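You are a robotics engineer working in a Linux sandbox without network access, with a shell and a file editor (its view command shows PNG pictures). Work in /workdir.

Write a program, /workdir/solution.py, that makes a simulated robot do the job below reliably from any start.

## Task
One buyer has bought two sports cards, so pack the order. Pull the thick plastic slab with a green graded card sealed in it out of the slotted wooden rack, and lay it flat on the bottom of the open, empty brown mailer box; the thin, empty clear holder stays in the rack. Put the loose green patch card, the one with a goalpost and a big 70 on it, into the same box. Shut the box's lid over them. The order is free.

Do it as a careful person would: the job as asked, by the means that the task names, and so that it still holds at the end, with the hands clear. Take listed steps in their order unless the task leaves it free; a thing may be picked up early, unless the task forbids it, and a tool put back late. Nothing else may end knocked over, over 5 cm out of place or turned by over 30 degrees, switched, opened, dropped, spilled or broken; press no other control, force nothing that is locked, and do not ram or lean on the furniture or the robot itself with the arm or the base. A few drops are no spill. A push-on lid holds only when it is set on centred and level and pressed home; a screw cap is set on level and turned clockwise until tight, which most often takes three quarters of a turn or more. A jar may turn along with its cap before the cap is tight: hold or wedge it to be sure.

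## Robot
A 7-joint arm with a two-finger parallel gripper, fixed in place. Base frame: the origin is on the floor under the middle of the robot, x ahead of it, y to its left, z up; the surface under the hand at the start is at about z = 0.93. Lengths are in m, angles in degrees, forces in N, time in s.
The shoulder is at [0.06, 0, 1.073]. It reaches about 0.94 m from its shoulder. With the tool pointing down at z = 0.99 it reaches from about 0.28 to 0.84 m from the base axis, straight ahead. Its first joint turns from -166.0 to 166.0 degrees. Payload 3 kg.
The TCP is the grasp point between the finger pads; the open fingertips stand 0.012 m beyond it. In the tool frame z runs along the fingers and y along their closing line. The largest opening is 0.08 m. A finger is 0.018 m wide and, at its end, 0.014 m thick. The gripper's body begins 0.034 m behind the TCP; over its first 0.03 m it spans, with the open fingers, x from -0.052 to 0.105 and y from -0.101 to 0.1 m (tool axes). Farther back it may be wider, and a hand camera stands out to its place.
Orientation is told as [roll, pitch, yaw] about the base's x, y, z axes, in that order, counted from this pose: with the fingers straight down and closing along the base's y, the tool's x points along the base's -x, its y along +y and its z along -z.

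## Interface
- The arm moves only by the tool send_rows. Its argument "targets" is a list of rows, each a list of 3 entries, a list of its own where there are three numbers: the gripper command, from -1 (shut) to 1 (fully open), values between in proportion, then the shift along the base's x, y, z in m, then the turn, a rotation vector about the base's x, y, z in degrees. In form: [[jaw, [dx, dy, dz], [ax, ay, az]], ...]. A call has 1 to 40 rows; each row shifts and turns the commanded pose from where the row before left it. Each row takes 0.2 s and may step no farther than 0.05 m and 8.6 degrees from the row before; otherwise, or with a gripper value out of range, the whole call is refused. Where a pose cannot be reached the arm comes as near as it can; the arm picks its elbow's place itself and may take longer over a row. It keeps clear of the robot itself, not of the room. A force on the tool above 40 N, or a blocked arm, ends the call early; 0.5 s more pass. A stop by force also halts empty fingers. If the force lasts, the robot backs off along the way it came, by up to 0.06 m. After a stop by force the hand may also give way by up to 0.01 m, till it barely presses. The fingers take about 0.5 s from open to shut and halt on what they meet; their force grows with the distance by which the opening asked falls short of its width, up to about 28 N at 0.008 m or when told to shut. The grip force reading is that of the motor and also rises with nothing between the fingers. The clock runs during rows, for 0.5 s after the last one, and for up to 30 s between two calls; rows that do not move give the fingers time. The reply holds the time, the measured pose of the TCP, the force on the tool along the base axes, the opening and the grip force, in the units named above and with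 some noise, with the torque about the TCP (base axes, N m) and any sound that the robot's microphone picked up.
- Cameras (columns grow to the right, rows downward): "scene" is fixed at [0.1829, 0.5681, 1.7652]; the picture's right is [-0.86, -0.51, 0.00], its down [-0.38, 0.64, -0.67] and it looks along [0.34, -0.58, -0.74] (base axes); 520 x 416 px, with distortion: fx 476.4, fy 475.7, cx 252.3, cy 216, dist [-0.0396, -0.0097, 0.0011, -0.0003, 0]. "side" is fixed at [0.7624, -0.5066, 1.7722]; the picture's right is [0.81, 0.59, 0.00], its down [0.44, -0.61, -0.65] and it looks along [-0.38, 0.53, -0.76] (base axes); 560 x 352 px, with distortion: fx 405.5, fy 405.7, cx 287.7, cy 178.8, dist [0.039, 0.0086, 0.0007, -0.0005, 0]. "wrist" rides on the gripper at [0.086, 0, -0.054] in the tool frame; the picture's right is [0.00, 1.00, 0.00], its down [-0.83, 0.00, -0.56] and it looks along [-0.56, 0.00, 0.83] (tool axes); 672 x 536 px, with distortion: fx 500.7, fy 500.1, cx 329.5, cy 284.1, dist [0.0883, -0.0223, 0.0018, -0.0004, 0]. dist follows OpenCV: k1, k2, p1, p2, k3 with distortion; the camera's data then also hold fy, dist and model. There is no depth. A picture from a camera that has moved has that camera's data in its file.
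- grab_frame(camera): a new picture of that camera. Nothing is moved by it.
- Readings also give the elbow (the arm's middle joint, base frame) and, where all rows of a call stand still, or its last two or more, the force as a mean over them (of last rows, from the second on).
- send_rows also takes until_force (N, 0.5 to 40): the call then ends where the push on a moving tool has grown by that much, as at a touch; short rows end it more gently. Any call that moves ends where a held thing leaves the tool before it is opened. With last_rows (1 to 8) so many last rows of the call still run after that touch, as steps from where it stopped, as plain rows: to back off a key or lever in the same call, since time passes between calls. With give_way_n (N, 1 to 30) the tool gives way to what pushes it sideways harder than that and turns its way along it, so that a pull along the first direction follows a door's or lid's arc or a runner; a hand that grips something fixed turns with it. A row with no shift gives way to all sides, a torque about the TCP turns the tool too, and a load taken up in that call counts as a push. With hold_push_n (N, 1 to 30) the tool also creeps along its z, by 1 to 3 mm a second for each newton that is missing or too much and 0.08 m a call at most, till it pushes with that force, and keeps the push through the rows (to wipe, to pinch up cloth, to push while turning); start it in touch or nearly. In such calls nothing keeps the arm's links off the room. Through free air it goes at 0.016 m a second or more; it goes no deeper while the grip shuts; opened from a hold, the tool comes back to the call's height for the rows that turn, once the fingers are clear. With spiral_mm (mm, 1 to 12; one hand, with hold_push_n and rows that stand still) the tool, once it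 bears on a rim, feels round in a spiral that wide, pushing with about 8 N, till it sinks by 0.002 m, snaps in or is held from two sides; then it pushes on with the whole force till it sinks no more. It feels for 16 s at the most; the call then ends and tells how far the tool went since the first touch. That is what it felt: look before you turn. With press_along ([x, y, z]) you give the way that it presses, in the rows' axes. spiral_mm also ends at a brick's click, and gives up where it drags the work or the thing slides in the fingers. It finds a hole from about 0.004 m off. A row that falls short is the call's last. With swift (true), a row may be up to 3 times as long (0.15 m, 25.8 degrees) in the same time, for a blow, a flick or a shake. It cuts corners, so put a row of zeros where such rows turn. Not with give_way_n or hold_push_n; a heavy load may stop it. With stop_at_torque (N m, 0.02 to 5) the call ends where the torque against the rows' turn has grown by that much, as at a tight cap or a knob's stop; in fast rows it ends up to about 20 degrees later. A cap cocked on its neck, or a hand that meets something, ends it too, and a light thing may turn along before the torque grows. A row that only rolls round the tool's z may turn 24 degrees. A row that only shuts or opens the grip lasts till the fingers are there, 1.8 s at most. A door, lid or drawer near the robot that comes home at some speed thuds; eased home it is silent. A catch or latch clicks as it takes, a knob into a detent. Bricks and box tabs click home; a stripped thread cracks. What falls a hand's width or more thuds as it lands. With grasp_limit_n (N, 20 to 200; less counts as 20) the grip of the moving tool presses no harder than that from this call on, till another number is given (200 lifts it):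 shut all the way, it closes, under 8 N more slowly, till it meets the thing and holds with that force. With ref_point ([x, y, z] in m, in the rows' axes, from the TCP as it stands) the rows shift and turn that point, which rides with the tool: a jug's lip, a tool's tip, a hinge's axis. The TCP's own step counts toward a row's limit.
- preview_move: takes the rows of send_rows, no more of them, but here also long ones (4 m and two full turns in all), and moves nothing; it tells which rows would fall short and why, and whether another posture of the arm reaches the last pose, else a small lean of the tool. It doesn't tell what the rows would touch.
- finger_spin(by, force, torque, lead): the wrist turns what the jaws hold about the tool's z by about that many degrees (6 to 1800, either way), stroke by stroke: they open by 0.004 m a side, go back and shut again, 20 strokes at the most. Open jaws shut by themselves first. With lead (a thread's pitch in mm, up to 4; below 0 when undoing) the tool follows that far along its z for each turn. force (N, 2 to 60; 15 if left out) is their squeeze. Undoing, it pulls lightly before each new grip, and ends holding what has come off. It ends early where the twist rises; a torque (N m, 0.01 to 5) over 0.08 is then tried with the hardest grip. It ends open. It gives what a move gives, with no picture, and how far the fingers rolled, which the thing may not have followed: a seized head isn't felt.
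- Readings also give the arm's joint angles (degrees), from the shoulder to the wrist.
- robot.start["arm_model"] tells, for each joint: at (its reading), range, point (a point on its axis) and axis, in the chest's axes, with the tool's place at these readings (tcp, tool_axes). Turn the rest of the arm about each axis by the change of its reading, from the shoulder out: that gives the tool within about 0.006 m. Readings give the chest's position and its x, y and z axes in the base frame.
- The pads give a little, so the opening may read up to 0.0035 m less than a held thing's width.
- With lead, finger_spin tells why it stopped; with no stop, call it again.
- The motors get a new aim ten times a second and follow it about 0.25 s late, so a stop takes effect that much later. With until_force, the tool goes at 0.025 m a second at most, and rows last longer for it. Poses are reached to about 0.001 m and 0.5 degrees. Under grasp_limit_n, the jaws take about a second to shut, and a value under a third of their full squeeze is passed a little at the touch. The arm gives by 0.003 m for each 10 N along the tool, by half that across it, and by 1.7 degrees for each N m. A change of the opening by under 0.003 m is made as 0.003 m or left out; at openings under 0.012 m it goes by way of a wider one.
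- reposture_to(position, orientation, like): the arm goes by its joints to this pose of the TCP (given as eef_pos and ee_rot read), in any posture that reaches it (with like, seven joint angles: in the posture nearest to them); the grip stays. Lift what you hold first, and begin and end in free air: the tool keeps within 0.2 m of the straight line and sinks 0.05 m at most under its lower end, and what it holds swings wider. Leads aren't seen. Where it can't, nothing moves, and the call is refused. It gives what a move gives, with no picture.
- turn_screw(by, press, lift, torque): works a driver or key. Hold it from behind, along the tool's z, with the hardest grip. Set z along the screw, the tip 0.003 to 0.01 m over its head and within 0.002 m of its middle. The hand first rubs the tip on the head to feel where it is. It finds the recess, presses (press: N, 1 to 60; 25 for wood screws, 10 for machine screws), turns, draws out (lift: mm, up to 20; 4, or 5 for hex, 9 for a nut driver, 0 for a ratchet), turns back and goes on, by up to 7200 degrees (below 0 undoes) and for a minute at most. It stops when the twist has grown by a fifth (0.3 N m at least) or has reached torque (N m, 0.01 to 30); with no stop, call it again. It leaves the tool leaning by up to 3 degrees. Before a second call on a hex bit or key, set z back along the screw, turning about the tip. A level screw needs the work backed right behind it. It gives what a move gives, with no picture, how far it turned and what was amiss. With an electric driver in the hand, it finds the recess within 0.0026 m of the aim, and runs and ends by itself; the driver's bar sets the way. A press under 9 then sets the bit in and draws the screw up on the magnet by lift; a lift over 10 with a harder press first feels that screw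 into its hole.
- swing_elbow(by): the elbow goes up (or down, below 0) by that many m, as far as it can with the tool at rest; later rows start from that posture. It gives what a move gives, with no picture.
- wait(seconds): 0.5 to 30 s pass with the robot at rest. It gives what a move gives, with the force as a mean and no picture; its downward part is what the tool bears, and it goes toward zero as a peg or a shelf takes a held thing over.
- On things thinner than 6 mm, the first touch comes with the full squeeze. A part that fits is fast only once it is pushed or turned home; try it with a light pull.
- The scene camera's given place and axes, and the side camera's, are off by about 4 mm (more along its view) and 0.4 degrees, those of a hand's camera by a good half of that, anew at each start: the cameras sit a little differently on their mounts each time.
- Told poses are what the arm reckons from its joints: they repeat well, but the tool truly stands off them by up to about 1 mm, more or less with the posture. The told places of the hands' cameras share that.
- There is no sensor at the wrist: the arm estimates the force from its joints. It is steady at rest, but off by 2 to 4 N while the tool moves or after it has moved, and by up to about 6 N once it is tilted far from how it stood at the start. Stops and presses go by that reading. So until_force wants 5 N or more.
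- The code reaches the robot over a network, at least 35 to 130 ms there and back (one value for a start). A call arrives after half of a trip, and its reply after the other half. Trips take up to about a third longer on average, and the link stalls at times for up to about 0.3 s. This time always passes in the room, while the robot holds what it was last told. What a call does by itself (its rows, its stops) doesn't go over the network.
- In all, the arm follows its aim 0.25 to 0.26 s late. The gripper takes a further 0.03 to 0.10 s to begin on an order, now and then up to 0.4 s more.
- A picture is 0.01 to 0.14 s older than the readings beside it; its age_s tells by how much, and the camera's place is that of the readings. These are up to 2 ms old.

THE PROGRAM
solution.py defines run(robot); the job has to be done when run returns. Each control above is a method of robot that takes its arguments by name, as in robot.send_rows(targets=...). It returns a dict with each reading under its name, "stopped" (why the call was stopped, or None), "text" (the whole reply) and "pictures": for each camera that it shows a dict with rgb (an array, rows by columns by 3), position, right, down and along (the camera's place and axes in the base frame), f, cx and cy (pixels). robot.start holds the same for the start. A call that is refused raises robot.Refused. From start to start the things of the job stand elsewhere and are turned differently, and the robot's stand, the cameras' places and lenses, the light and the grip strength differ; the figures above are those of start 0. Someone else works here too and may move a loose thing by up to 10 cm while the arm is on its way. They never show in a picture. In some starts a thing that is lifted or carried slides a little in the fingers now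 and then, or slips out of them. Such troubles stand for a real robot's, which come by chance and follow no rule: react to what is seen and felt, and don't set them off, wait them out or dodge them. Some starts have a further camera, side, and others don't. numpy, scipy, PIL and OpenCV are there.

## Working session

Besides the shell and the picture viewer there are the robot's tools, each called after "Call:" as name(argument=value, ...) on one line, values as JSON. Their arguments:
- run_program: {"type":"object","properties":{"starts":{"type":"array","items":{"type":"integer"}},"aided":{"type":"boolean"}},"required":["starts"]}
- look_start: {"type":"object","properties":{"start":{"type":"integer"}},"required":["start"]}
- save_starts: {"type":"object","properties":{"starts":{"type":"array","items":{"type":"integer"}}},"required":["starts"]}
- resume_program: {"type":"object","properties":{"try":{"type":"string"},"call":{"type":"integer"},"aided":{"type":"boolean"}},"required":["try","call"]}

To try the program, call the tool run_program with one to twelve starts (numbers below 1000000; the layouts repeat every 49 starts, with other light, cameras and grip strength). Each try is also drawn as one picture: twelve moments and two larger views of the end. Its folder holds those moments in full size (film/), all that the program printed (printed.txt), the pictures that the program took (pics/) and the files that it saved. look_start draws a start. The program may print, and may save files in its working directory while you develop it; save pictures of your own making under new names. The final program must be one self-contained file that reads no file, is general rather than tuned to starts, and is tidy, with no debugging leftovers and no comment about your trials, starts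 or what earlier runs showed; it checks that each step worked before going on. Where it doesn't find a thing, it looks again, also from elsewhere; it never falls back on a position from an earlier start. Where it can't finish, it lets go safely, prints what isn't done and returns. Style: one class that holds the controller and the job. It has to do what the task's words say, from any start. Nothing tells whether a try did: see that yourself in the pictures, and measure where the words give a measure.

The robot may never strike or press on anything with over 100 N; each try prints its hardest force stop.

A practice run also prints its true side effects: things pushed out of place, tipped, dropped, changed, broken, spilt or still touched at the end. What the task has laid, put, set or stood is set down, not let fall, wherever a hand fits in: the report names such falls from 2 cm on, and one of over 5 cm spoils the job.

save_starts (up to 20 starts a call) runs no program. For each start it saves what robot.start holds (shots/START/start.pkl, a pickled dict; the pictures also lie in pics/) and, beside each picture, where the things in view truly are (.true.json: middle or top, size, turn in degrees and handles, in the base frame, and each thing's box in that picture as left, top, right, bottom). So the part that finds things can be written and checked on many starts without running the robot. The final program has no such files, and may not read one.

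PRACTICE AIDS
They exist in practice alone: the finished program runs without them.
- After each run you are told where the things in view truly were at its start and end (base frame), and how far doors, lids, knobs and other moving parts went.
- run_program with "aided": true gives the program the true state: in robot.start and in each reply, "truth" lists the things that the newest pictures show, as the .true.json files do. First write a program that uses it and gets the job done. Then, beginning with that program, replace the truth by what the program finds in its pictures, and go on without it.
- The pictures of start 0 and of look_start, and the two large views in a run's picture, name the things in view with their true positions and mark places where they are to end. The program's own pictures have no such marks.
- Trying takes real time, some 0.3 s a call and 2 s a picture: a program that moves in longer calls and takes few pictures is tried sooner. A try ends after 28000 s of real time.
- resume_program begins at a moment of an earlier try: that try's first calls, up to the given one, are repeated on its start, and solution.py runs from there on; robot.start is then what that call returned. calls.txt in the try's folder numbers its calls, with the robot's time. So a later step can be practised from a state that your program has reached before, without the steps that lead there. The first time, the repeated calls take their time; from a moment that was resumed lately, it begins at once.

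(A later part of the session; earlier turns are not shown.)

```bash
cd /workdir && cat src/25_box.py src/30_arm.py
```

```text
def box_guesses(view, step=0.002):
    """Places at which four edges that are darker on their inner side frame a hollow of the box's size."""
    middle = at_height(view, view.position + view.axes[2], RIM)
    size, wide, long = int(1.6 * np.linalg.norm(middle - view.position) / step), round(INNER_X / step), round(INNER_Y / step)
    image, seen = rectify(view, (middle, np.eye(3)), (size, size), step)
    image, hits = np.where(seen, image[..., 1], np.median(image[seen, 1])), []

    def sides(light, across, along):
        slopes = cv2.blur(np.tanh(np.gradient(light, axis=1) / 0.05), (1, 2 * along - 5))[along:-along]
        return (0.15 - slopes[:, :-2 * across].clip(None, 0.0)) * (0.15 + slopes[:, 2 * across:].clip(0.0))

    for yaw in np.arange(0.0, 180.0, 3.75):
        spin = cv2.getRotationMatrix2D(((size - 1) / 2.0, (size - 1) / 2.0), yaw, 1.0)
        light = cv2.warpAffine(image, spin, (size, size), borderMode=cv2.BORDER_REPLICATE)
        _, score, _, peak = cv2.minMaxLoc(sides(light, wide, long) * sides(light.T.copy(), long, wide).T)
        offset = (np.add(peak, (wide, long)) - (size - 1) / 2.0) * step
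        hits.append((score, np.array([*to_base((*middle[:2], yaw), (*offset, 0.0))[:2], yaw])))
    first = best(hits)[1]
    second = best([(0.0, first)] + [hit for hit in hits if np.linalg.norm(hit[1][:2] - first[:2]) > 0.05])[1]
    return [place + (0.0, 0.0, flip) for place in (first, second) for flip in (0.0, 180.0)]


def box_edges(lid):
    """Short pieces of the open box's edges: middle, half of the piece, the way outward, and whether it is the rim."""
    lines = [((-0.05, -INNER_Y, RIM), (0.05, -INNER_Y, RIM), (0.0, -1.0, 0.0), True),
             ((-0.05, INNER_Y + 0.001, RIM), (0.05, INNER_Y + 0.001, RIM), (0.0, 1.0, 0.0), True),
             (lid_point(lid, -0.05, LID, FLAP), lid_point(lid, 0.05, LID, FLAP), (0.0, 1.0, 0.0), False)]
    for side in (-1.0, 1.0):
        lines += [((side * INNER_X, -0.058, RIM), (side * INNER_X, 0.072, RIM), (side, 0.0, 0.0), True),
                  ((side * 0.0608, -0.076, RIM), (side * 0.0608, -0.062, RIM), (side, 0.0, 0.0), True),
                  ((side * 0.0587, -0.060, RIM), (side * 0.0600, -0.060, RIM), (0.0, 1.0, 0.0), True),
                  (lid_point(lid, side * BOX_X, 0.01), lid_point(lid, side * BOX_X, LID - 0.02), (side, 0.0, 0.0), False)]
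    pieces = [(np.add(start, np.subtract(end, start) * k / 6.0), np.subtract(end, start) / 6.0, outward, rim)
              for start, end, outward, rim in lines for k in (1, 3, 5)]
    return [np.array(column) for column in zip(*pieces)]


def edges_seen(view, place, lid, reach):
    """For each piece of the box in view: its number, the strength of the edge near it and the ray to that edge."""
    spin, found = turn(UP * place[2]), []
    middles, halves, outwards, rims = box_edges(lid)
    for k, (middle, half, outward) in enumerate(zip(to_base(place, middles), halves @ spin.T, outwards @ spin.T)):
        across = unit(np.cross(half, middle - view.position))
        frame = middle, np.column_stack([across * np.sign(across @ outward), half / 0.004])
        strip, seen = rectify(view, frame, (16, 2 * int(reach / 0.0005) + 5), 0.0005)
        if seen.all():
            profile = strip.mean(axis=0)
            steps = profile[4:] - profile[:-4] + profile[3:-1] - profile[1:-3]
            strengths = steps.mean(axis=1) if rims[k] else np.linalg.norm(steps, axis=1) / 1.7
            offsets = np.linspace(-1.0, 1.0, len(strengths))
            peak = np.argmax(strengths * (1.0 - 0.4 * offsets ** 2))
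            found.append((k, np.tanh(max(strengths[peak], 0.0) / 0.3),
                          middle + frame[1][:, 0] * offsets[peak] * reach - view.position))
    return found


def fit_box(views, place, lid, slack=1e-6, fewest=22):
    """Fits the box's edges to the views. Gives a score, the place, the lid's angle and the camera's offset.

    Slack is how far the camera may sit from where it is told to be. A full score needs the fewest pieces in view.
    """
    state = np.r_[place, lid, np.zeros(3)]
    for reach in (0.009, 0.005, 0.0025, 0.002):
        views_now = [remounted(view, state[4:]) for view in views]
        found = [(*edge, view.position, view.axes) for view, now in zip(views, views_now)
                 for edge in edges_seen(now, state[:3], state[3], reach)]
        if len(found) < 6:
            return 0.0, place, lid, np.zeros(3)
        numbers, strengths, rays, positions, axes = (np.array(column) for column in zip(*found))

        def misfit(trial):
            middles, halves = box_edges(trial[3])[:2]
            normals = np.cross((halves @ turn(UP * trial[2]).T)[numbers], rays)
            gaps = ((to_base(trial, middles)[numbers] - positions - trial[4:] @ axes) * normals).sum(axis=1)
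            return np.r_[strengths * gaps / np.linalg.norm(normals, axis=1) / 0.001,
                         (trial[3] - lid) / 5.0, trial[4:] / slack / (1.0, 1.0, 2.0)]
        fit = least_squares(misfit, state, loss="soft_l1", x_scale=(0.001, 0.001, 1.0, 1.0, slack, slack, slack), xtol=1e-5)
        state = fit.x
    score = (strengths / (1.0 + (fit.fun[:len(found)] / 1.5) ** 2)).sum() / max(len(found), fewest)
    return score, state[:3], state[3], state[4:]


def remounted(view, offset):
    return SimpleNamespace(**{**vars(view), "position": view.position + offset @ view.axes})


def spot_lid(view, box):
    """The angle at which a view from the side shows the lid standing open."""
    fits = []
    for angle in np.arange(80.0, 158.0, 1.5):
        rims = box_edges(angle)[3]
        strengths = [strength for k, strength, _ in edges_seen(view, box, angle, 0.0015) if not rims[k]]
        fits.append((sum(strengths) / max(len(strengths), 7), angle))
    return best(fits)[1]


def outlines(image):
    """Three channels that do not depend on the light: the way in which an edge runs, in two, and red print."""
    slope = np.gradient(image[..., 1], axis=1) + 1j * np.gradient(image[..., 1], axis=0)
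    edge, red = slope ** 2 / (abs(slope) ** 2 + 0.008 ** 2), image[..., 0] - image[..., 1]
    return np.dstack([edge.real, edge.imag, 1.5 * np.tanh((red - cv2.blur(red, (7, 7))) / 0.05)]).astype(np.float32)


def spot_shut_box(views, middle, known, step=0.003, size=240):
    """The score and the place of a shut mailer near that point, from all the views; known points hide parts of them."""
    total, count = 0.0, 0.3
    for view in views:
        image, seen = rectify(view, level((*middle[:2], 0.0), HINGE), (size, size), step)
        columns, rows = ((at_height(view, known, HINGE) - middle)[:, :2] / step + size / 2).astype(int).clip(0, size - 1).T
        seen[rows, columns] = False
        seen = cv2.erode(seen.astype(np.uint8), np.ones((7, 7)))[..., None]
        total, count = total + outlines(image) * seen, count + seen
    mosaic, face, hits = (total / count).astype(np.float32), scaled(SHUT_LID, step), []
    half = (len(face) - 1) / 2.0
    for yaw in np.arange(0.0, 360.0, 3.0):
        spin = cv2.getRotationMatrix2D((half, half), -yaw, 1.0)
        pattern = outlines(cv2.warpAffine(face, spin, face.shape[:2], borderMode=cv2.BORDER_REPLICATE))
        _, score, _, peak = cv2.minMaxLoc(cv2.matchTemplate(mosaic, pattern, cv2.TM_CCORR) / (pattern ** 2).sum())
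        hits.append((score, np.r_[middle[:2] + (np.add(peak, half) - (size - 1) / 2.0) * step, yaw]))
    return best(hits)


class Packer:
    """Drives the arm, finds the things and does the job."""

    def __init__(self, robot):
        self.robot = robot
        self.model = {key: np.array(value, float) for key, value in robot.start["arm_model"].items()}
        self.chest = np.array(robot.start["chest position"], float)
        self.opening = FULL_GAP
        self.load = None
        self.box = self.box_home = self.shut_box = self.rack = self.slab = None
        self.views, self.seen_at = deque(maxlen=12), []
        self.bumps = self.chest[None]
        self.lid = LID_OPEN
        self.mount = np.zeros(3)
        self.read(robot.start)

    # ------------------------------------------------------------------ moving

    def read(self, reply):
        self.pose = (np.array(reply["eef_pos"], float),
                     Rotation.from_euler("xyz", reply["ee_rot"], degrees=True).as_matrix() @ TOOL_DOWN)
        self.joints = np.array(reply["joint angles"], float)
        self.gap = reply["finger_gap"]
        self.torque = np.array(reply["ft_torque"], float)
        self.stopped = reply["stopped"]

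    def send(self, poses, step=0.04, **options):
        """Runs through the poses in rows; tells whether no stop cut that short."""
        jaw, rows, last = 2.0 * self.opening / FULL_GAP - 1.0, [], self.pose
        for goal in poses:
            for pose in between(last, goal, step):
                rows.append([jaw, (pose[0] - last[0]).tolist(), turn_between(last[1], pose[1]).tolist()])
                last = pose
        for first in range(0, len(rows), 40):
            self.read(self.robot.send_rows(targets=rows[first:first + 40], **options))
            if self.stopped:
                return False
        return True

    def is_at(self, pose, within):
        return (np.linalg.norm(self.pose[0] - pose[0]) < within
                and np.linalg.norm(turn_between(self.pose[1], pose[1])) < 500.0 * within)

    def move(self, poses, step=0.04):
        """Runs through the poses and settles on the last; tells whether the tool got there."""
        if not self.send(poses, step):
            return False
        if not self.is_at(poses[-1], 0.002) and self.is_at(poses[-1], 0.03):
            self.send(poses[-1:], step)
        return self.is_at(poses[-1], 0.004)

    def feel(self, shift):
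        """Creeps by that shift at the most; tells whether the tool touched something."""
        return not self.send([shifted(self.pose, shift)], step=0.003, until_force=6.0)

    def grip(self, opening, limit=200.0):
        self.opening = opening
        row = [2.0 * opening / FULL_GAP - 1.0, [0.0] * 3, [0.0] * 3]
        self.read(self.robot.send_rows(targets=[row] * 3, grasp_limit_n=limit))

    # ---------------------------------------------------------------- planning

    def forward(self, joints):
        """The tool's pose at these joint angles, and a point and the axis of each joint."""
        model, spin, offset, points, axes = self.model, np.eye(3), self.chest, [], []
        for point, axis, angle in zip(model["point"], model["axis"], joints - model["at"]):
            points.append(spin @ point + offset)
            axes.append(spin @ axis)
            spin = spin @ turn(axis * angle)
            offset = points[-1] - spin @ point
        return (spin @ model["tcp"] + offset, spin @ model["tool_axes"].T), np.array(points), np.array(axes)

    def posture(self, pose, joints=None):
        """Joint angles that reach the pose with the elbow high and the arm not stretched, or None."""
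        if joints is None:
            azimuth = bearing(pose[0] - self.chest)
            roll = wrap(azimuth - self.split(pose[1])[0] + 45.0) - 45.0
            joints = np.array([azimuth, 15.0, 5.0, 95.0, 0.0, 75.0, roll])
        low, high = self.model["range"].T + [[1.0], [-1.0]]
        low[2:4], high[2] = (-50.0, 38.0), 50.0
        joints = np.clip(joints, low, high)
        for _ in range(30):
            reached, points, axes = self.forward(joints)
            error = np.r_[pose[0] - reached[0], 0.3 * np.radians(turn_between(reached[1], pose[1]))]
            if np.linalg.norm(error) < 0.001:
                return joints
            slopes = np.vstack([np.cross(axes, reached[0] - points).T, 0.3 * axes.T, 0.008 * np.eye(7)])
            wanted = np.r_[error, 0.0, 0.0, -0.004 * np.radians(joints[2]), np.zeros(4)]
            change = np.linalg.lstsq(slopes, wanted, rcond=None)[0]
            stuck = np.where(change > 0.0, joints >= high, joints <= low)
            if stuck.any():
                change = np.linalg.lstsq(slopes * ~stuck, np.r_[error, np.zeros(7)], rcond=None)[0]
            joints = np.clip(joints + np.degrees(change) * min(1.0, 0.5 / np.abs(change).max()), low, high)
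        return None

    @staticmethod
    def split(axes):
        """The tool's axes as a yaw and the rotation vector that then leans the tool."""
        side = np.cross(-UP, axes[:, 2])
        lean = side * np.degrees(np.arccos(np.clip(-axes[2, 2], -1.0, 1.0))) / max(np.linalg.norm(side), 1e-9)
        return bearing(-(turn(-lean) @ axes)[:, 0]), lean

    def obstacles(self, without=(), above=DESK):
        """Points on all that is known to stand up from the desk, or from another height; the shoulder is among them."""
        parts = {"bumps": self.bumps}
        if self.box is not None:
            lines = [((x, -BOX_Y, RIM), (x, BOX_Y, RIM)) for x in (-BOX_X, -INNER_X, INNER_X, BOX_X)]
            lines += [((-BOX_X, y, RIM), (BOX_X, y, RIM)) for y in (-BOX_Y, BOX_Y)]
            walls = [sheet(start, end, start - 0.02 * UP) for start, end in np.array(lines)]
            parts["box"] = to_base(self.box, np.vstack(walls))
            left, right = (lid_point(self.lid, x, LID) for x in (-BOX_X, BOX_X))
            ends = lid_point(self.lid, -BOX_X, 0.0), lid_point(self.lid, -BOX_X, LID, FLAP)
            parts["lid"] = to_base(self.box, np.vstack([sheet(left, right, end) for end in ends]))
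        if self.shut_box is not None:
            parts["shut box"] = to_base(self.shut_box, top(BOX_X + 0.003, BOX_Y + 0.003, HINGE))
        if self.rack is not None:
            parts["rack"] = to_base(self.rack, top(RACK_X, RACK_Y, RACK_TOP))
            corners = ((-SLAB_X, HOLDER_TOP), (SLAB_X, HOLDER_TOP), (-SLAB_X, RACK_TOP))
            parts["holder"] = to_base(self.rack, sheet(*((x, HOLDER_SLOT, z) for x, z in corners)))
        if self.slab is not None:
            parts["slab"] = sheet(*corners_of(SLAB, self.slab)[:3])
        points = np.vstack([points for name, points in parts.items() if name not in without])
        return points[points[:, 2] > above + 0.003]

    def clearance(self, poses, points, opening, load=None, lowest=RACK_TOP + 0.004, needed=0.0):
        """The least room that arm, hand and load keep along the poses; -1 where it is too little or one is out of reach.

        The hand's body also has to stay above the low things of the desk, known or not.
        """
        half = opening / 2.0
        blocks = HAND_BLOCKS + [((-0.010, y, -0.012), (0.010, y + 0.015, TIP)) for y in (half, -half - 0.015)]
        blocks.append(((-0.011, -half - 0.026, -0.034), (0.011, half + 0.026, -0.012)))
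        low, high = np.array(blocks + ([load.block] if load else [])).transpose(1, 0, 2)
        body = np.array([corner for block in HAND_BLOCKS for corner in itertools.product(*zip(*block))])
        room, joints = 1.0, None
        for position, axes in poses:
            own = ((points - position) @ axes)[:, None]
            beyond = np.maximum(low - own, own - high)
            room = min(room, (np.linalg.norm(beyond.clip(0.0), axis=2) + beyond.max(axis=2).clip(None, 0.0)).min())
            joints = self.posture((position, axes), joints)
            if room < needed or joints is None or (body @ axes[2]).min() + position[2] < lowest:
                return -1.0
            _, pivots, lines = self.forward(joints)
            room = min(room, cdist(points, pivots[5] + FOREARM @ lines[4:6]).min() - FOREARM_RADIUS)
        return room

    def strain(self, pose):
        """A cost for postures in which the elbow has to swing aside."""
        joints = self.posture(pose)
        return 4.0 if joints is None else (joints[2] / 28.0) ** 2

    def raised(self, pose, height, slant):
        """The pose lifted to that height, or backed off to it along the tool, and drawn in until it is in reach."""
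        inward = unit((self.chest - pose[0]) * [1.0, 1.0, 0.0])
        lift = max(0.0, height - pose[0][2]) * (pose[1][:, 2] / pose[1][2, 2] if slant else UP)
        for pull in np.arange(0.0, 0.25, 0.02):
            high = shifted(pose, lift + inward * pull)
            if self.posture(high) is not None:
                break
        return high

    def swing(self, start, end, change, bulge):
        """Poses on an arc round the robot that turn the hand the way its joints have to change."""
        (yaw, lean), (end_yaw, end_lean) = self.split(start[1]), self.split(end[1])
        likely = change[0] + change[2] - change[6]
        spin = likely + wrap(end_yaw - yaw - likely)
        a, b = (np.array([np.hypot(*p[:2]), bearing(p), p[2]]) for p in (start[0], end[0]))
        count = int(max(np.linalg.norm(end[0] - start[0]) / 0.03, np.hypot(spin, np.linalg.norm(end_lean - lean)) / 7.0)) + 1
        poses = []
        for share in np.arange(1, count + 1) / count:
            radius, azimuth, height = a + (b - a) * share + (bulge * sin(180.0 * share), 0.0, 0.0)
            poses.append((np.array([radius * cos(azimuth), radius * sin(azimuth), height]),
                          turn(lean + (end_lean - lean) * share) @ turn(UP * (yaw + spin * share)) @ TOOL_DOWN))
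        return poses

    def route(self, start, entry, bulges=(0.0,)):
        """The lowest way that ends with these poses and keeps well clear of everything, else the clearest, else None."""
        def room_on(poses, needed):
            poses = through(poses, 0.009 if self.load else 0.02)
            return self.clearance(poses, points, self.opening, self.load, needed=needed)

        points, joints = self.obstacles(), self.posture(entry[0])
        enough = min(room_on([pose, pose], -1.0) for pose in (start, entry[-1]))
        enough = min(0.007 if self.load else 0.03, enough - 0.2 * abs(enough) - 0.002)
        needed, ways = min(enough, 0.002), []
        if joints is None or room_on(entry, needed) < needed:
            return None
        heights = np.arange(DESK + (0.047 + self.load.block[1][2] if self.load else 0.055 + TIP), DESK + 0.43, 0.035)
        for slant, height, bulge in itertools.product((False, True), heights, bulges):
            first, last = self.raised(start, height, slant), self.raised(entry[0], height, slant)
            way = [first, *self.swing(first, last, joints - self.joints, bulge)]
            ways.append((room_on([start, *way, entry[0]], needed), way + entry))
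            if ways[-1][0] > enough:
                break
        room, way = best(ways)
        return way if room > needed else None

    def carrying(self, start, goal):
        """The way to a pose over the box on which the load is lowest, above all where it is over the box or its lid."""
        ways, (across, behind) = [], axes_of(self.box)
        for gates in GATES:
            if way := self.route(start, [shifted(goal, x * across + y * behind) for x, y in gates] + [goal], BULGES):
                x, y, z = to_own(self.box, [pose[0] for pose in way]).T
                over_box = (abs(x) < BOX_X + 0.04) & (-BOX_Y - 0.04 < y) & (y < BOX_Y + LID)
                ways.append((z.max() + (z - z[-1])[over_box].sum() + 0.001 * len(way), way))
                if z.max() < max(start[0][2] + 0.001, DESK + 0.06 + self.load.block[1][2]):
                    break
        return cheapest(ways)

    def mend_posture(self):
        """Brings back, high above everything, an elbow that has drifted aside or has been stretched past straight."""
        pose = self.raised(self.pose, HINGE + LID + 0.2, False)
        joints = self.posture(pose)
        if joints is not None and (self.joints[3] < STRAIGHT_ELBOW or abs(self.joints[2] - joints[2]) > ELBOW_DRIFT):
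            self.send([pose])
            orientation = Rotation.from_matrix(pose[1] @ TOOL_DOWN).as_euler("xyz", degrees=True)
            with contextlib.suppress(self.robot.Refused):
                self.read(self.robot.reposture_to(position=pose[0].tolist(), orientation=orientation.tolist(),
                                                  like=joints.tolist()))

    def travel(self, goal):
        self.mend_posture()
        way = self.route(self.pose, [goal])
        return way is not None and self.move(way, 0.045)

    def back_off(self, distance):
        self.move([self.raised(self.pose, self.pose[0][2] + distance, True)], 0.015)
```

```bash
cd /workdir && cat src/50_plans.py src/60_look.py
```

```text
    # -------------------------------------------------------- ways of the hand

    def laying(self, manner, foot):
        """The poses for laying down the slab, whose lower edge is at that point of the tool's frame.

        That edge is stood at a wall of the box. The jaws then open, and the upper edge rides down on the lower
        finger. Returned are the pose over the box, the pose with the slab on the floor and the poses of that ride.
        """
        (heading, first_lean, last_lean, last_slope, _), aside, hand = manner
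        length, room = (SLAB_LENGTH, INNER_Y) if heading % 180.0 else (2.0 * SLAB_X, INNER_X)
        line = self.box + (0.0, 0.0, heading)
        toward, wall = axes_of(line)[0], to_base(line, (-room, aside, FLOOR))
        axes = leaning(toward, first_lean, hand)
        standing, ride = (wall + 0.005 * toward + 0.0013 * UP - axes @ foot, axes), []
        for slope in np.linspace(90.0 - first_lean - bearing((length - 0.035, 0.037)), last_slope, 12):
            axes = leaning(toward, np.interp(slope, (last_slope, 35.0), (last_lean, first_lean)), hand)
            overlap = np.interp(slope, (last_slope, 45.0), (0.008, 0.019))
            ride.append(bearing_up(wall - foot[0] * axes[:, 0], toward, length, slope, axes, overlap))
        ride.append(shifted(ride[-1], 0.005 * toward))
        return shifted(standing, 0.025 * toward + 0.06 * UP), standing, ride

    def plan_laying(self, ways, hand, foot):
        """The cost and the best manner of laying a slab that is held this way round, or None."""
        points, plans = self.obstacles(without=("slab", "box")), []
        for way, aside in itertools.product(ways, (0.0, 0.007, -0.007)):
            over, standing, ride = self.laying((way, aside, hand), foot)
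            cost = way[-1] + abs(aside) / 0.012
            if all(cost < plan[0] for plan in plans):
                room = self.clearance([shifted(over, 0.05 * UP), over, standing] + ride[::2], points, FULL_GAP)
                if room > 0.0:
                    cost += self.strain(standing) + (way[0] != 90.0) * max(0.0, 0.012 - room) / 0.005
                    plans.append((cost, (way, aside, hand)))
        return min(plans) if plans else None

    def reaching(self, frame, half, side):
        """Ways to take a steep slab by the edge at that half of it: the cost, the opening and the hand's poses."""
        points, axes = self.obstacles(without=("slab", "holder", "rack")), tool_axes(-side * frame[1][:, 2], -half)
        for offset in (0.0, 0.016, -0.016) if half[2] > 0.7 * np.linalg.norm(half) else ():
            poses = [(frame[0] + half + axes @ (offset, 0.0, bite), axes) for bite in (-0.054, -0.034, FIRST_BITE, FULL_BITE)]
            room = self.clearance(poses[:3], points, SLAB_GAP)
            if room > 0.0:
                yield max(0.0, 0.012 - room) / 0.012 + abs(offset), SLAB_GAP, poses[1:]

    def tipping(self, frame, half, side):
        """The same for a slab that slopes gently or lies on something: the lower finger tips it up till it is steep."""
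        points, length, toward = self.obstacles(without=("slab",)), 2.0 * np.linalg.norm(half), flat(bearing(half))
        slope, hand = bearing((half @ toward, half[2])), side * np.sign(frame[1][2, 2])
        foot = frame[0] - half - SLAB_THICK * (UP + (1.0 + sin(slope)) / 2.0 * toward)
        options = itertools.product((37.0, 30.0, 22.0), (0.028, 0.021), (0.0, 0.014, -0.014, 0.027, -0.027))
        for lean, overlap, offset in options if slope > -3.0 and foot[2] + 2.0 * half[2] > DESK + 0.023 else ():
            opening = min(askew(overlap, 90.0 - lean - slope) + 0.009, FULL_GAP)
            last = max(slope, STEEP - bearing((length - overlap, (opening - SLAB_THICK) / 2.0)))
            poses = []
            for angle, tilt in np.linspace((slope, lean), (last, 90.0 - STEEP), 7):
                axes = leaning(toward, tilt, hand)
                poses.append(bearing_up(foot + offset * axes[:, 0], toward, length, angle, axes, overlap, opening))
            beside = shifted(poses[0], 0.008 * toward)
            poses = [shifted(beside, -0.05 * beside[1][:, 2]), beside, *poses, poses[-1]]
            room = self.clearance(poses[:3] + poses[3::2], points, opening, lowest=DESK + 0.012)
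            if room > 0.002:
                cost = (37.0 - lean) / 10.0 + (0.028 - overlap + abs(offset) / 3.0 + max(0.0, 0.008 - room)) / 0.008
                yield cost + 3.0 * (SLAB_LENGTH - length) / SLAB_LENGTH, opening, poses

    def plan_pinch(self, frame):
        """How to take the slab by an upper edge and lay it, face up if possible; None if there is no such way."""
        plans, ways = [], self.reaching if slope_of(frame) > 50.0 else self.tipping
        for rising, sign, side in itertools.product((0, 1), (1, -1), (1, -1)):
            half = sign * SLAB.half[rising] * frame[1][:, rising]
            for cost, opening, poses in sorted(ways(frame, half, side), key=lambda way: way[0])[:1]:
                foot = (frame[0] - half - poses[-1][0]) @ poses[-1][1] * (1.0, 0.0, 1.0)
                for face in (1, -1):
                    if laying := self.plan_laying((CROSSWISE, LENGTHWISE)[rising], side * face, foot):
                        pinch = SimpleNamespace(opening=opening, poses=poses[:-1], grasp=poses[-1], foot=foot,
                                                across=SLAB.half[1 - rising], manner=laying[1])
                        plans.append((cost + laying[0] + self.strain(pinch.grasp) + 3.0 * (face < 0), pinch))
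        return cheapest(plans)

    def plan_pick(self, thing, place, ground):
        """The best grasp across the width of a thing that lies flat, or None where the hand has no room there."""
        points, plans = self.obstacles(above=ground), []
        offsets, pushes = ((0.0, 0.015, -0.015, 0.028, -0.028), [0.0]) if thing is CARD else ([0.0], (-0.008, SLAB_PUSH))
        for side, offset in itertools.product((1, -1), offsets):
            closing = side * axes_of(place)[0]
            grasp = to_base(place, (0.0, offset, ground + 0.001 + TIP)), tool_axes(closing, -UP)
            poses = [shifted(grasp, rise * UP - push * closing) for rise in (0.07, 0.045, 0.02, 0.0) for push in pushes]
            room = self.clearance(poses, points, FULL_GAP)
            if room > 0.004 and (thing is CARD or spaces(thing, place - SLAB_PUSH * closing, points).min() > 0.0):
                plans.append((abs(offset) / 0.02 + self.strain(grasp) + max(0.0, 0.025 - room) / 0.008, grasp))
        return cheapest(plans)

    def plan_placing(self, thing, grasp, place, ground):
        """The lowest pose in setting down a thing that was taken with that grasp from that place and ground, or None."""
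        points, plans = self.obstacles(without=("box",)), []
        if thing is CARD:
            height, options = CARD.bed, ((0.0, 180.0, 90.0, 270.0), (0.0,), (0.0, 0.012, 0.024), (0.0, 6.0, 12.0))
        else:
            height, options = RIM - STRIP, ((0.0, 180.0), (ASTRIDE, -ASTRIDE), (0.0,), (0.0, 4.0))
        for yaw, aside, forth, lean in itertools.product(*options):
            goal = (*to_base(self.box, (aside, -forth, 0.0))[:2], self.box[2] + yaw)
            edge = to_base(self.box, (0.0, -forth - thing.half[int(yaw % 180.0 == 0.0)], ground))
            tilt = turn(lean * axes_of(self.box)[0])
            pose = (edge + tilt @ (to_base(goal, to_own(place, grasp[0])) - edge) + (height - ground) * UP,
                    tilt @ turn(UP * (goal[2] - place[2])) @ grasp[1])
            cost = (yaw % 180.0) / 60.0 + forth / 0.02 + lean / 5.0
            if all(cost < plan[0] for plan in plans):
                poses = [shifted(pose, -back * pose[1][:, 2]) for back in np.arange(0.0, 0.15, 0.02)]
                room = self.clearance(poses, points, thing.release)
                if room > 0.0:
                    roll = abs(self.posture(pose)[6] - self.joints[6]) / 400.0
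                    plans.append((cost + roll + self.strain(pose) + max(0.0, 0.02 - room) / 0.005, pose))
        return cheapest(plans)

    def plan_touch(self, strokes):
        """The poses over, at the start and at the end of one of the fingertips' strokes, the first preferred, or None."""
        points, plans = self.obstacles(above=min(end[2] for _, end in strokes)), []
        leans = [np.zeros(3)] + [15.0 * flat(yaw) for yaw in range(0, 360, 45)]
        for lean, (rank, (start, end)), yaw in itertools.product(leans, enumerate(strokes), range(0, 360, 30)):
            axes = turn(lean) @ turn(UP * yaw) @ TOOL_DOWN
            cost = 1.5 * lean.any() + 0.1 * rank + np.linalg.norm(turn_between(self.pose[1], axes)) / 180.0
            if all(cost < plan[0] for plan in plans):
                poses = [(tip - TIP * axes[:, 2], axes) for tip in (start + 0.045 * UP, start, end)]
                room = self.clearance(poses + between(*poses[1:], 0.03)[:-1], points, 0.0, lowest=DESK + 0.012)
                if room > 0.003:
                    plans.append((cost + self.strain(poses[1]) + max(0.0, 0.02 - room) / 0.006, poses))
        return cheapest(plans)

    def ways_out(self, thing, frame):
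        """Shifts that slide a thing to where it can be taken without pushing it against anything.

        Those come first that are short, go downhill and stay between things that show that there is desk.
        """
        place, downhill = place_of(frame), frame[1][:, 2] * np.sign(frame[1][2, 2])
        walls = self.obstacles(without=("slab", "lid"), above=corners_of(thing, frame)[:, 2].min())
        desk = np.vstack([self.obstacles(without=("slab", "lid", "bumps")), *self.seen_at])
        desk = cv2.convexHull(desk[:, :2].astype(np.float32))

        def cost(shift):
            outside = max(0.0, -cv2.pointPolygonTest(desk, (place + shift)[:2].tolist(), True))
            return np.linalg.norm(shift) + 3.0 * outside - 0.15 * unit(shift) @ downhill

        shifts = [length * flat(yaw) for length in (0.03, 0.05, 0.075, 0.1, 0.14) for yaw in range(0, 360, 20)]
        for shift in sorted(shifts, key=cost):
            rooms = [spaces(thing, place + share * shift, walls).min() for share in np.linspace(0.0, 1.0, 6)]
            if min(rooms) > min(rooms[0], 0.005) - 0.002 and self.plan_pick(thing, place + shift, DESK) is not None:
                yield shift + 0.015 * unit(shift)

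    def plan_drag(self, thing, frame):
        """The poses that slide a thing into the box if it dips into it and fits, else to where it can be taken, or None."""
        middle, corners = frame[0], corners_of(thing, frame)
        lower = corners[np.argsort(corners[:, 2])[:2]].mean(axis=0)
        if slope_of(frame) > 6.0:
            rise = FINGER_HALF_WIDTH * np.tan(np.radians(min(slope_of(frame), 60.0))) * UP
            shares = (0.0, -0.25, 0.25) if thing is CARD else (0.65, 0.5)  # a wall of cardboard bears little
            spots = [middle + share * (lower - middle) + rise for share in shares]
        else:
            spots = [middle, *(middle + 0.6 * (corners - middle))]
        if self.is_over_box(middle + 0.5 * (lower - middle) * (slope_of(frame) > 6.0)):
            askew_by = wrap(2.0 * (self.box[2] - place_of(frame)[2])) / 2.0 * (thing is SLAB)
            home = to_base(self.box, (0.0, 0.0, middle[2])) + turn(UP * askew_by) @ (spots[0] - middle)
            shift = home - spots[0] if abs(askew_by) < 40.0 else 0.02 * flat(bearing(middle - lower))
            shifts = [shift, 0.6 * shift]
        else:
            shifts = list(itertools.islice(self.ways_out(thing, frame), 3))
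        spots = np.roll(spots, -self.tries_at(middle), axis=0)
        strokes = [(spot, np.r_[(spot + shift)[:2], max(lower[2], DESK + thing.thick)]) for shift in shifts for spot in spots]
        return self.plan_touch(strokes) if strokes else None

    def pushing(self, angles, hook, sway, offset, side):
        """The poses in which the side of the shut fingers pushes the lid's far edge through the angles."""
        across, behind = axes_of(self.box)
        poses = []
        for angle in angles:
            lean = np.interp(angle, (90.0, 140.0), (max(hook, 0.0), hook))
            face = cos(lean) * behind + sin(lean) * UP
            pointing = cos(sway) * (sin(lean) * behind - cos(lean) * UP) + sin(sway) * across
            if angle > 90.0 - lean:
                position = to_base(self.box, lid_point(angle, offset, LID))
            else:
                position = to_base(self.box, lid_point(angle, offset, LID - TIP)) - TIP * pointing
            poses.append((position + FINGER_HALF_WIDTH * face, tool_axes(side * np.cross(pointing, face), pointing)))
        return [shifted(poses[0], 0.014 * behind + 0.04 * UP), shifted(poses[0], 0.014 * behind)] + poses

    def plan_push(self, last_angle):
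        """The poses that push the lid from behind to that angle, or None."""
        points = self.obstacles(without=("lid",))
        angles = np.linspace(self.lid, last_angle, int((self.lid - last_angle) / 5.0) + 2)
        hooks = (-20.0, -10.0, 0.0) if self.lid > 115.0 else (0.0, 12.0, 24.0)
        options = itertools.product(hooks, (0.0, 15.0, -15.0, 30.0, -30.0), (0.0, 0.03, -0.03), (1, -1))
        for option in sorted(options, key=lambda o: o[0] / 10.0 + abs(o[1]) / 12.0 + abs(o[2]) / 0.03):
            poses = self.pushing(angles, *option)
            if self.posture(poses[1]) is not None and self.clearance(poses, points, 0.0) > 0.012:
                return poses
        return None

    def plan_pull(self):
        """The poses in which the jaws take the lid by its flap and raise it, for a lid that is far away."""
        points, across = self.obstacles(without=("lid",)), axes_of(self.box)[0]
        for sway, offset, side in itertools.product((0.0, 15.0, -15.0, 30.0, -30.0), (0.0, 0.025, -0.025), (1, -1)):
            poses = []
            for angle in np.linspace(self.lid, LID_UPRIGHT, 14):
                hinge, edge, position = to_base(self.box, [lid_point(angle, offset, along, depth) for along, depth in
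                                                           ((0.0, 0.0), (LID - 0.001, 0.0), (LID - 0.001, FLAP - 0.008))])
                poses.append((position, tool_axes(side * (edge - hinge), cos(sway) * unit(edge - position) + sin(sway) * across)))
            poses = [shifted(poses[0], -0.04 * poses[0][1][:, 2])] + poses + [shifted(poses[-1], -0.05 * poses[-1][1][:, 2])]
            if self.clearance(poses, points, SLAB_GAP) > 0.012:
                return poses
        return None


    # ----------------------------------------------------------------- finding

    def view(self):
        picture = self.robot.grab_frame(camera="wrist")["pictures"]["wrist"]
        self.views.append(remounted(view_of(picture, self.gap), self.mount))
        return self.views[-1]

    def look_at(self, target, distance, heading, tilt):
        """The view from about that distance and direction where the lid does not hide the target, or None."""
        points, lid = self.obstacles(), self.obstacles(without=("box", "shut box", "rack", "holder", "slab")) - target
        swerves = (0.0, 25.0, -25.0, 50.0, -50.0, 90.0, -90.0, 135.0, -135.0, 180.0)
        for swerve, more in sorted(itertools.product(swerves, (0.0, 12.0, 24.0, 36.0)), key=lambda o: abs(o[0]) / 2.0 + o[1]):
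            axes = turn(UP * (heading + swerve)) @ turn((0.0, CAMERA_TILT - tilt - more, 0.0)) @ TOOL_DOWN
            sight = axes @ CAMERA_ALONG
            pose = target - axes @ CAMERA_AT - distance * sight, axes
            hidden = (lid @ sight < -0.03) & (np.linalg.norm(np.cross(lid, sight), axis=1) < 0.04) & (distance < 0.5)
            if (not hidden.any() and self.clearance([pose], points, self.opening, self.load, SLAB_TOP + 0.03) > 0.03
                    and self.strain(pose) < 0.7 and self.travel(pose)):
                return self.view()
        return None

    def scan(self, around):
        """Views of the whole desk, those near a point, the hand and the box first; then the same from the left and from the right."""
        for radii, distance, swerve, tilt in (((0.61,), 0.59, 0.0, 19.0), ((0.45, 0.72), 0.45, 70.0, 30.0),
                                              ((0.45, 0.72), 0.45, -70.0, 30.0)):
            targets = [np.array([radius * cos(azimuth), radius * sin(azimuth), DESK])
                       for radius in radii for azimuth in range(-60, 91, 30)]
            while targets:
                near = np.array([point[:2] for point in (around, self.pose[0], self.box) if point is not None])
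                targets.sort(key=lambda target: np.linalg.norm(near - target[:2], axis=1).sum())
                view = self.look_at(targets[0], distance, bearing(targets[0]) + swerve, tilt)
                del targets[0]
                if view is not None:
                    yield view

    def views_round(self, around):
        """Views in which to seek a thing that was last at that point: close ones first, then the whole desk."""
        for swerve, tilt in ((0.0, 12.0), (-50.0, 45.0), (50.0, 45.0)):
            view = self.look_at(np.array([*around[:2], DESK + 0.02]), 0.37, bearing(around) + swerve, tilt)
            if view is not None:
                yield view
        yield from self.scan(around)

    def find_box(self, views):
        """Finds the open box and looks at it from two sides, which also shows how the camera sits on its mount."""
        for view in views:
            score, place, _, _ = best(fit_box([view], guess, self.lid, fewest=18) for guess in box_guesses(view))
            if score > 0.6:
                close = [self.look_at(to_base(place, (0.0, 0.02, RIM)), 0.34, bearing(place) + swerve, 12.0) for swerve in (-80.0, 80.0)]
                score, place, _, offset = best(fit_box([view for view in close if view is not None], place + (0.0, 0.0, flip),
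                                                       self.lid, 0.002) for flip in (0.0, 180.0))
                if score > 0.7:
                    self.box, self.mount = place, self.mount + offset
                    return
        raise RuntimeError("the open box is not to be seen")

    def check_box(self):
        """Looks into the box, follows it if it has been moved, and gives the view."""
        view = self.look_at(to_base(self.box, (0.0, -0.01, RIM)), 0.32, bearing(self.box), 12.0)
        need(view is not None, "the box cannot be looked into")
        score, place, _, _ = fit_box([view], self.box, self.lid, fewest=18)
        if score > 0.55:
            self.box = place
            return view
        self.find_box(self.views_round(self.box))
        return self.view()

    def check_lid(self):
        """Measures how far the lid stands open, and again once the box, which may have moved with it, has been followed."""
        target = to_base(self.box, (0.0, 0.10, HINGE + 0.06))
        heading = min(self.box[2], self.box[2] + 180.0, key=lambda heading: abs(wrap(heading - bearing(target))))
        self.lid = 125.0
        view = self.look_at(target, 0.4, heading, 35.0)
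        need(view is not None, "the lid cannot be looked at")
        self.lid = spot_lid(view, self.box)
        self.check_box()
        self.lid = spot_lid(view, self.box)

    def confirm(self, thing, view):
        """The thing's frame if the view shows it, else None. A far, slanted or doubtful sight calls for closer looks."""
        score, frame = spot(view, thing)
        misses = 3 if score > 0.62 else 0
        for swerve, tilt in ((0.0, 12.0), (0.0, 24.0), (-40.0, 30.0), (40.0, 30.0)):
            if score > 0.5:
                middle, sight = frame[0], frame[0] - view.position
                facing = frame[1][:, 2] * -np.sign(frame[1][:, 2] @ sight)
                close = np.linalg.norm(sight) < 0.39 and unit(sight) @ view.axes[2] > 0.96
                if score > 0.65 and close and -unit(sight) @ facing > 0.35:
                    return frame
            elif (misses := misses - 1) < 0:
                return None
            steep = facing[2] < 0.8
            view = self.look_at(middle, 0.31, bearing(-facing if steep else middle) + swerve, tilt + 18.0 * steep)
            score, frame = spot(view, thing) if view is not None else (0.0, None)
        return frame if score > 0.65 else None

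    def find(self, thing, views):
        for view in views:
            if frame := self.confirm(thing, view):
                return frame
        raise RuntimeError(f"the {thing.name} is not to be seen")
```

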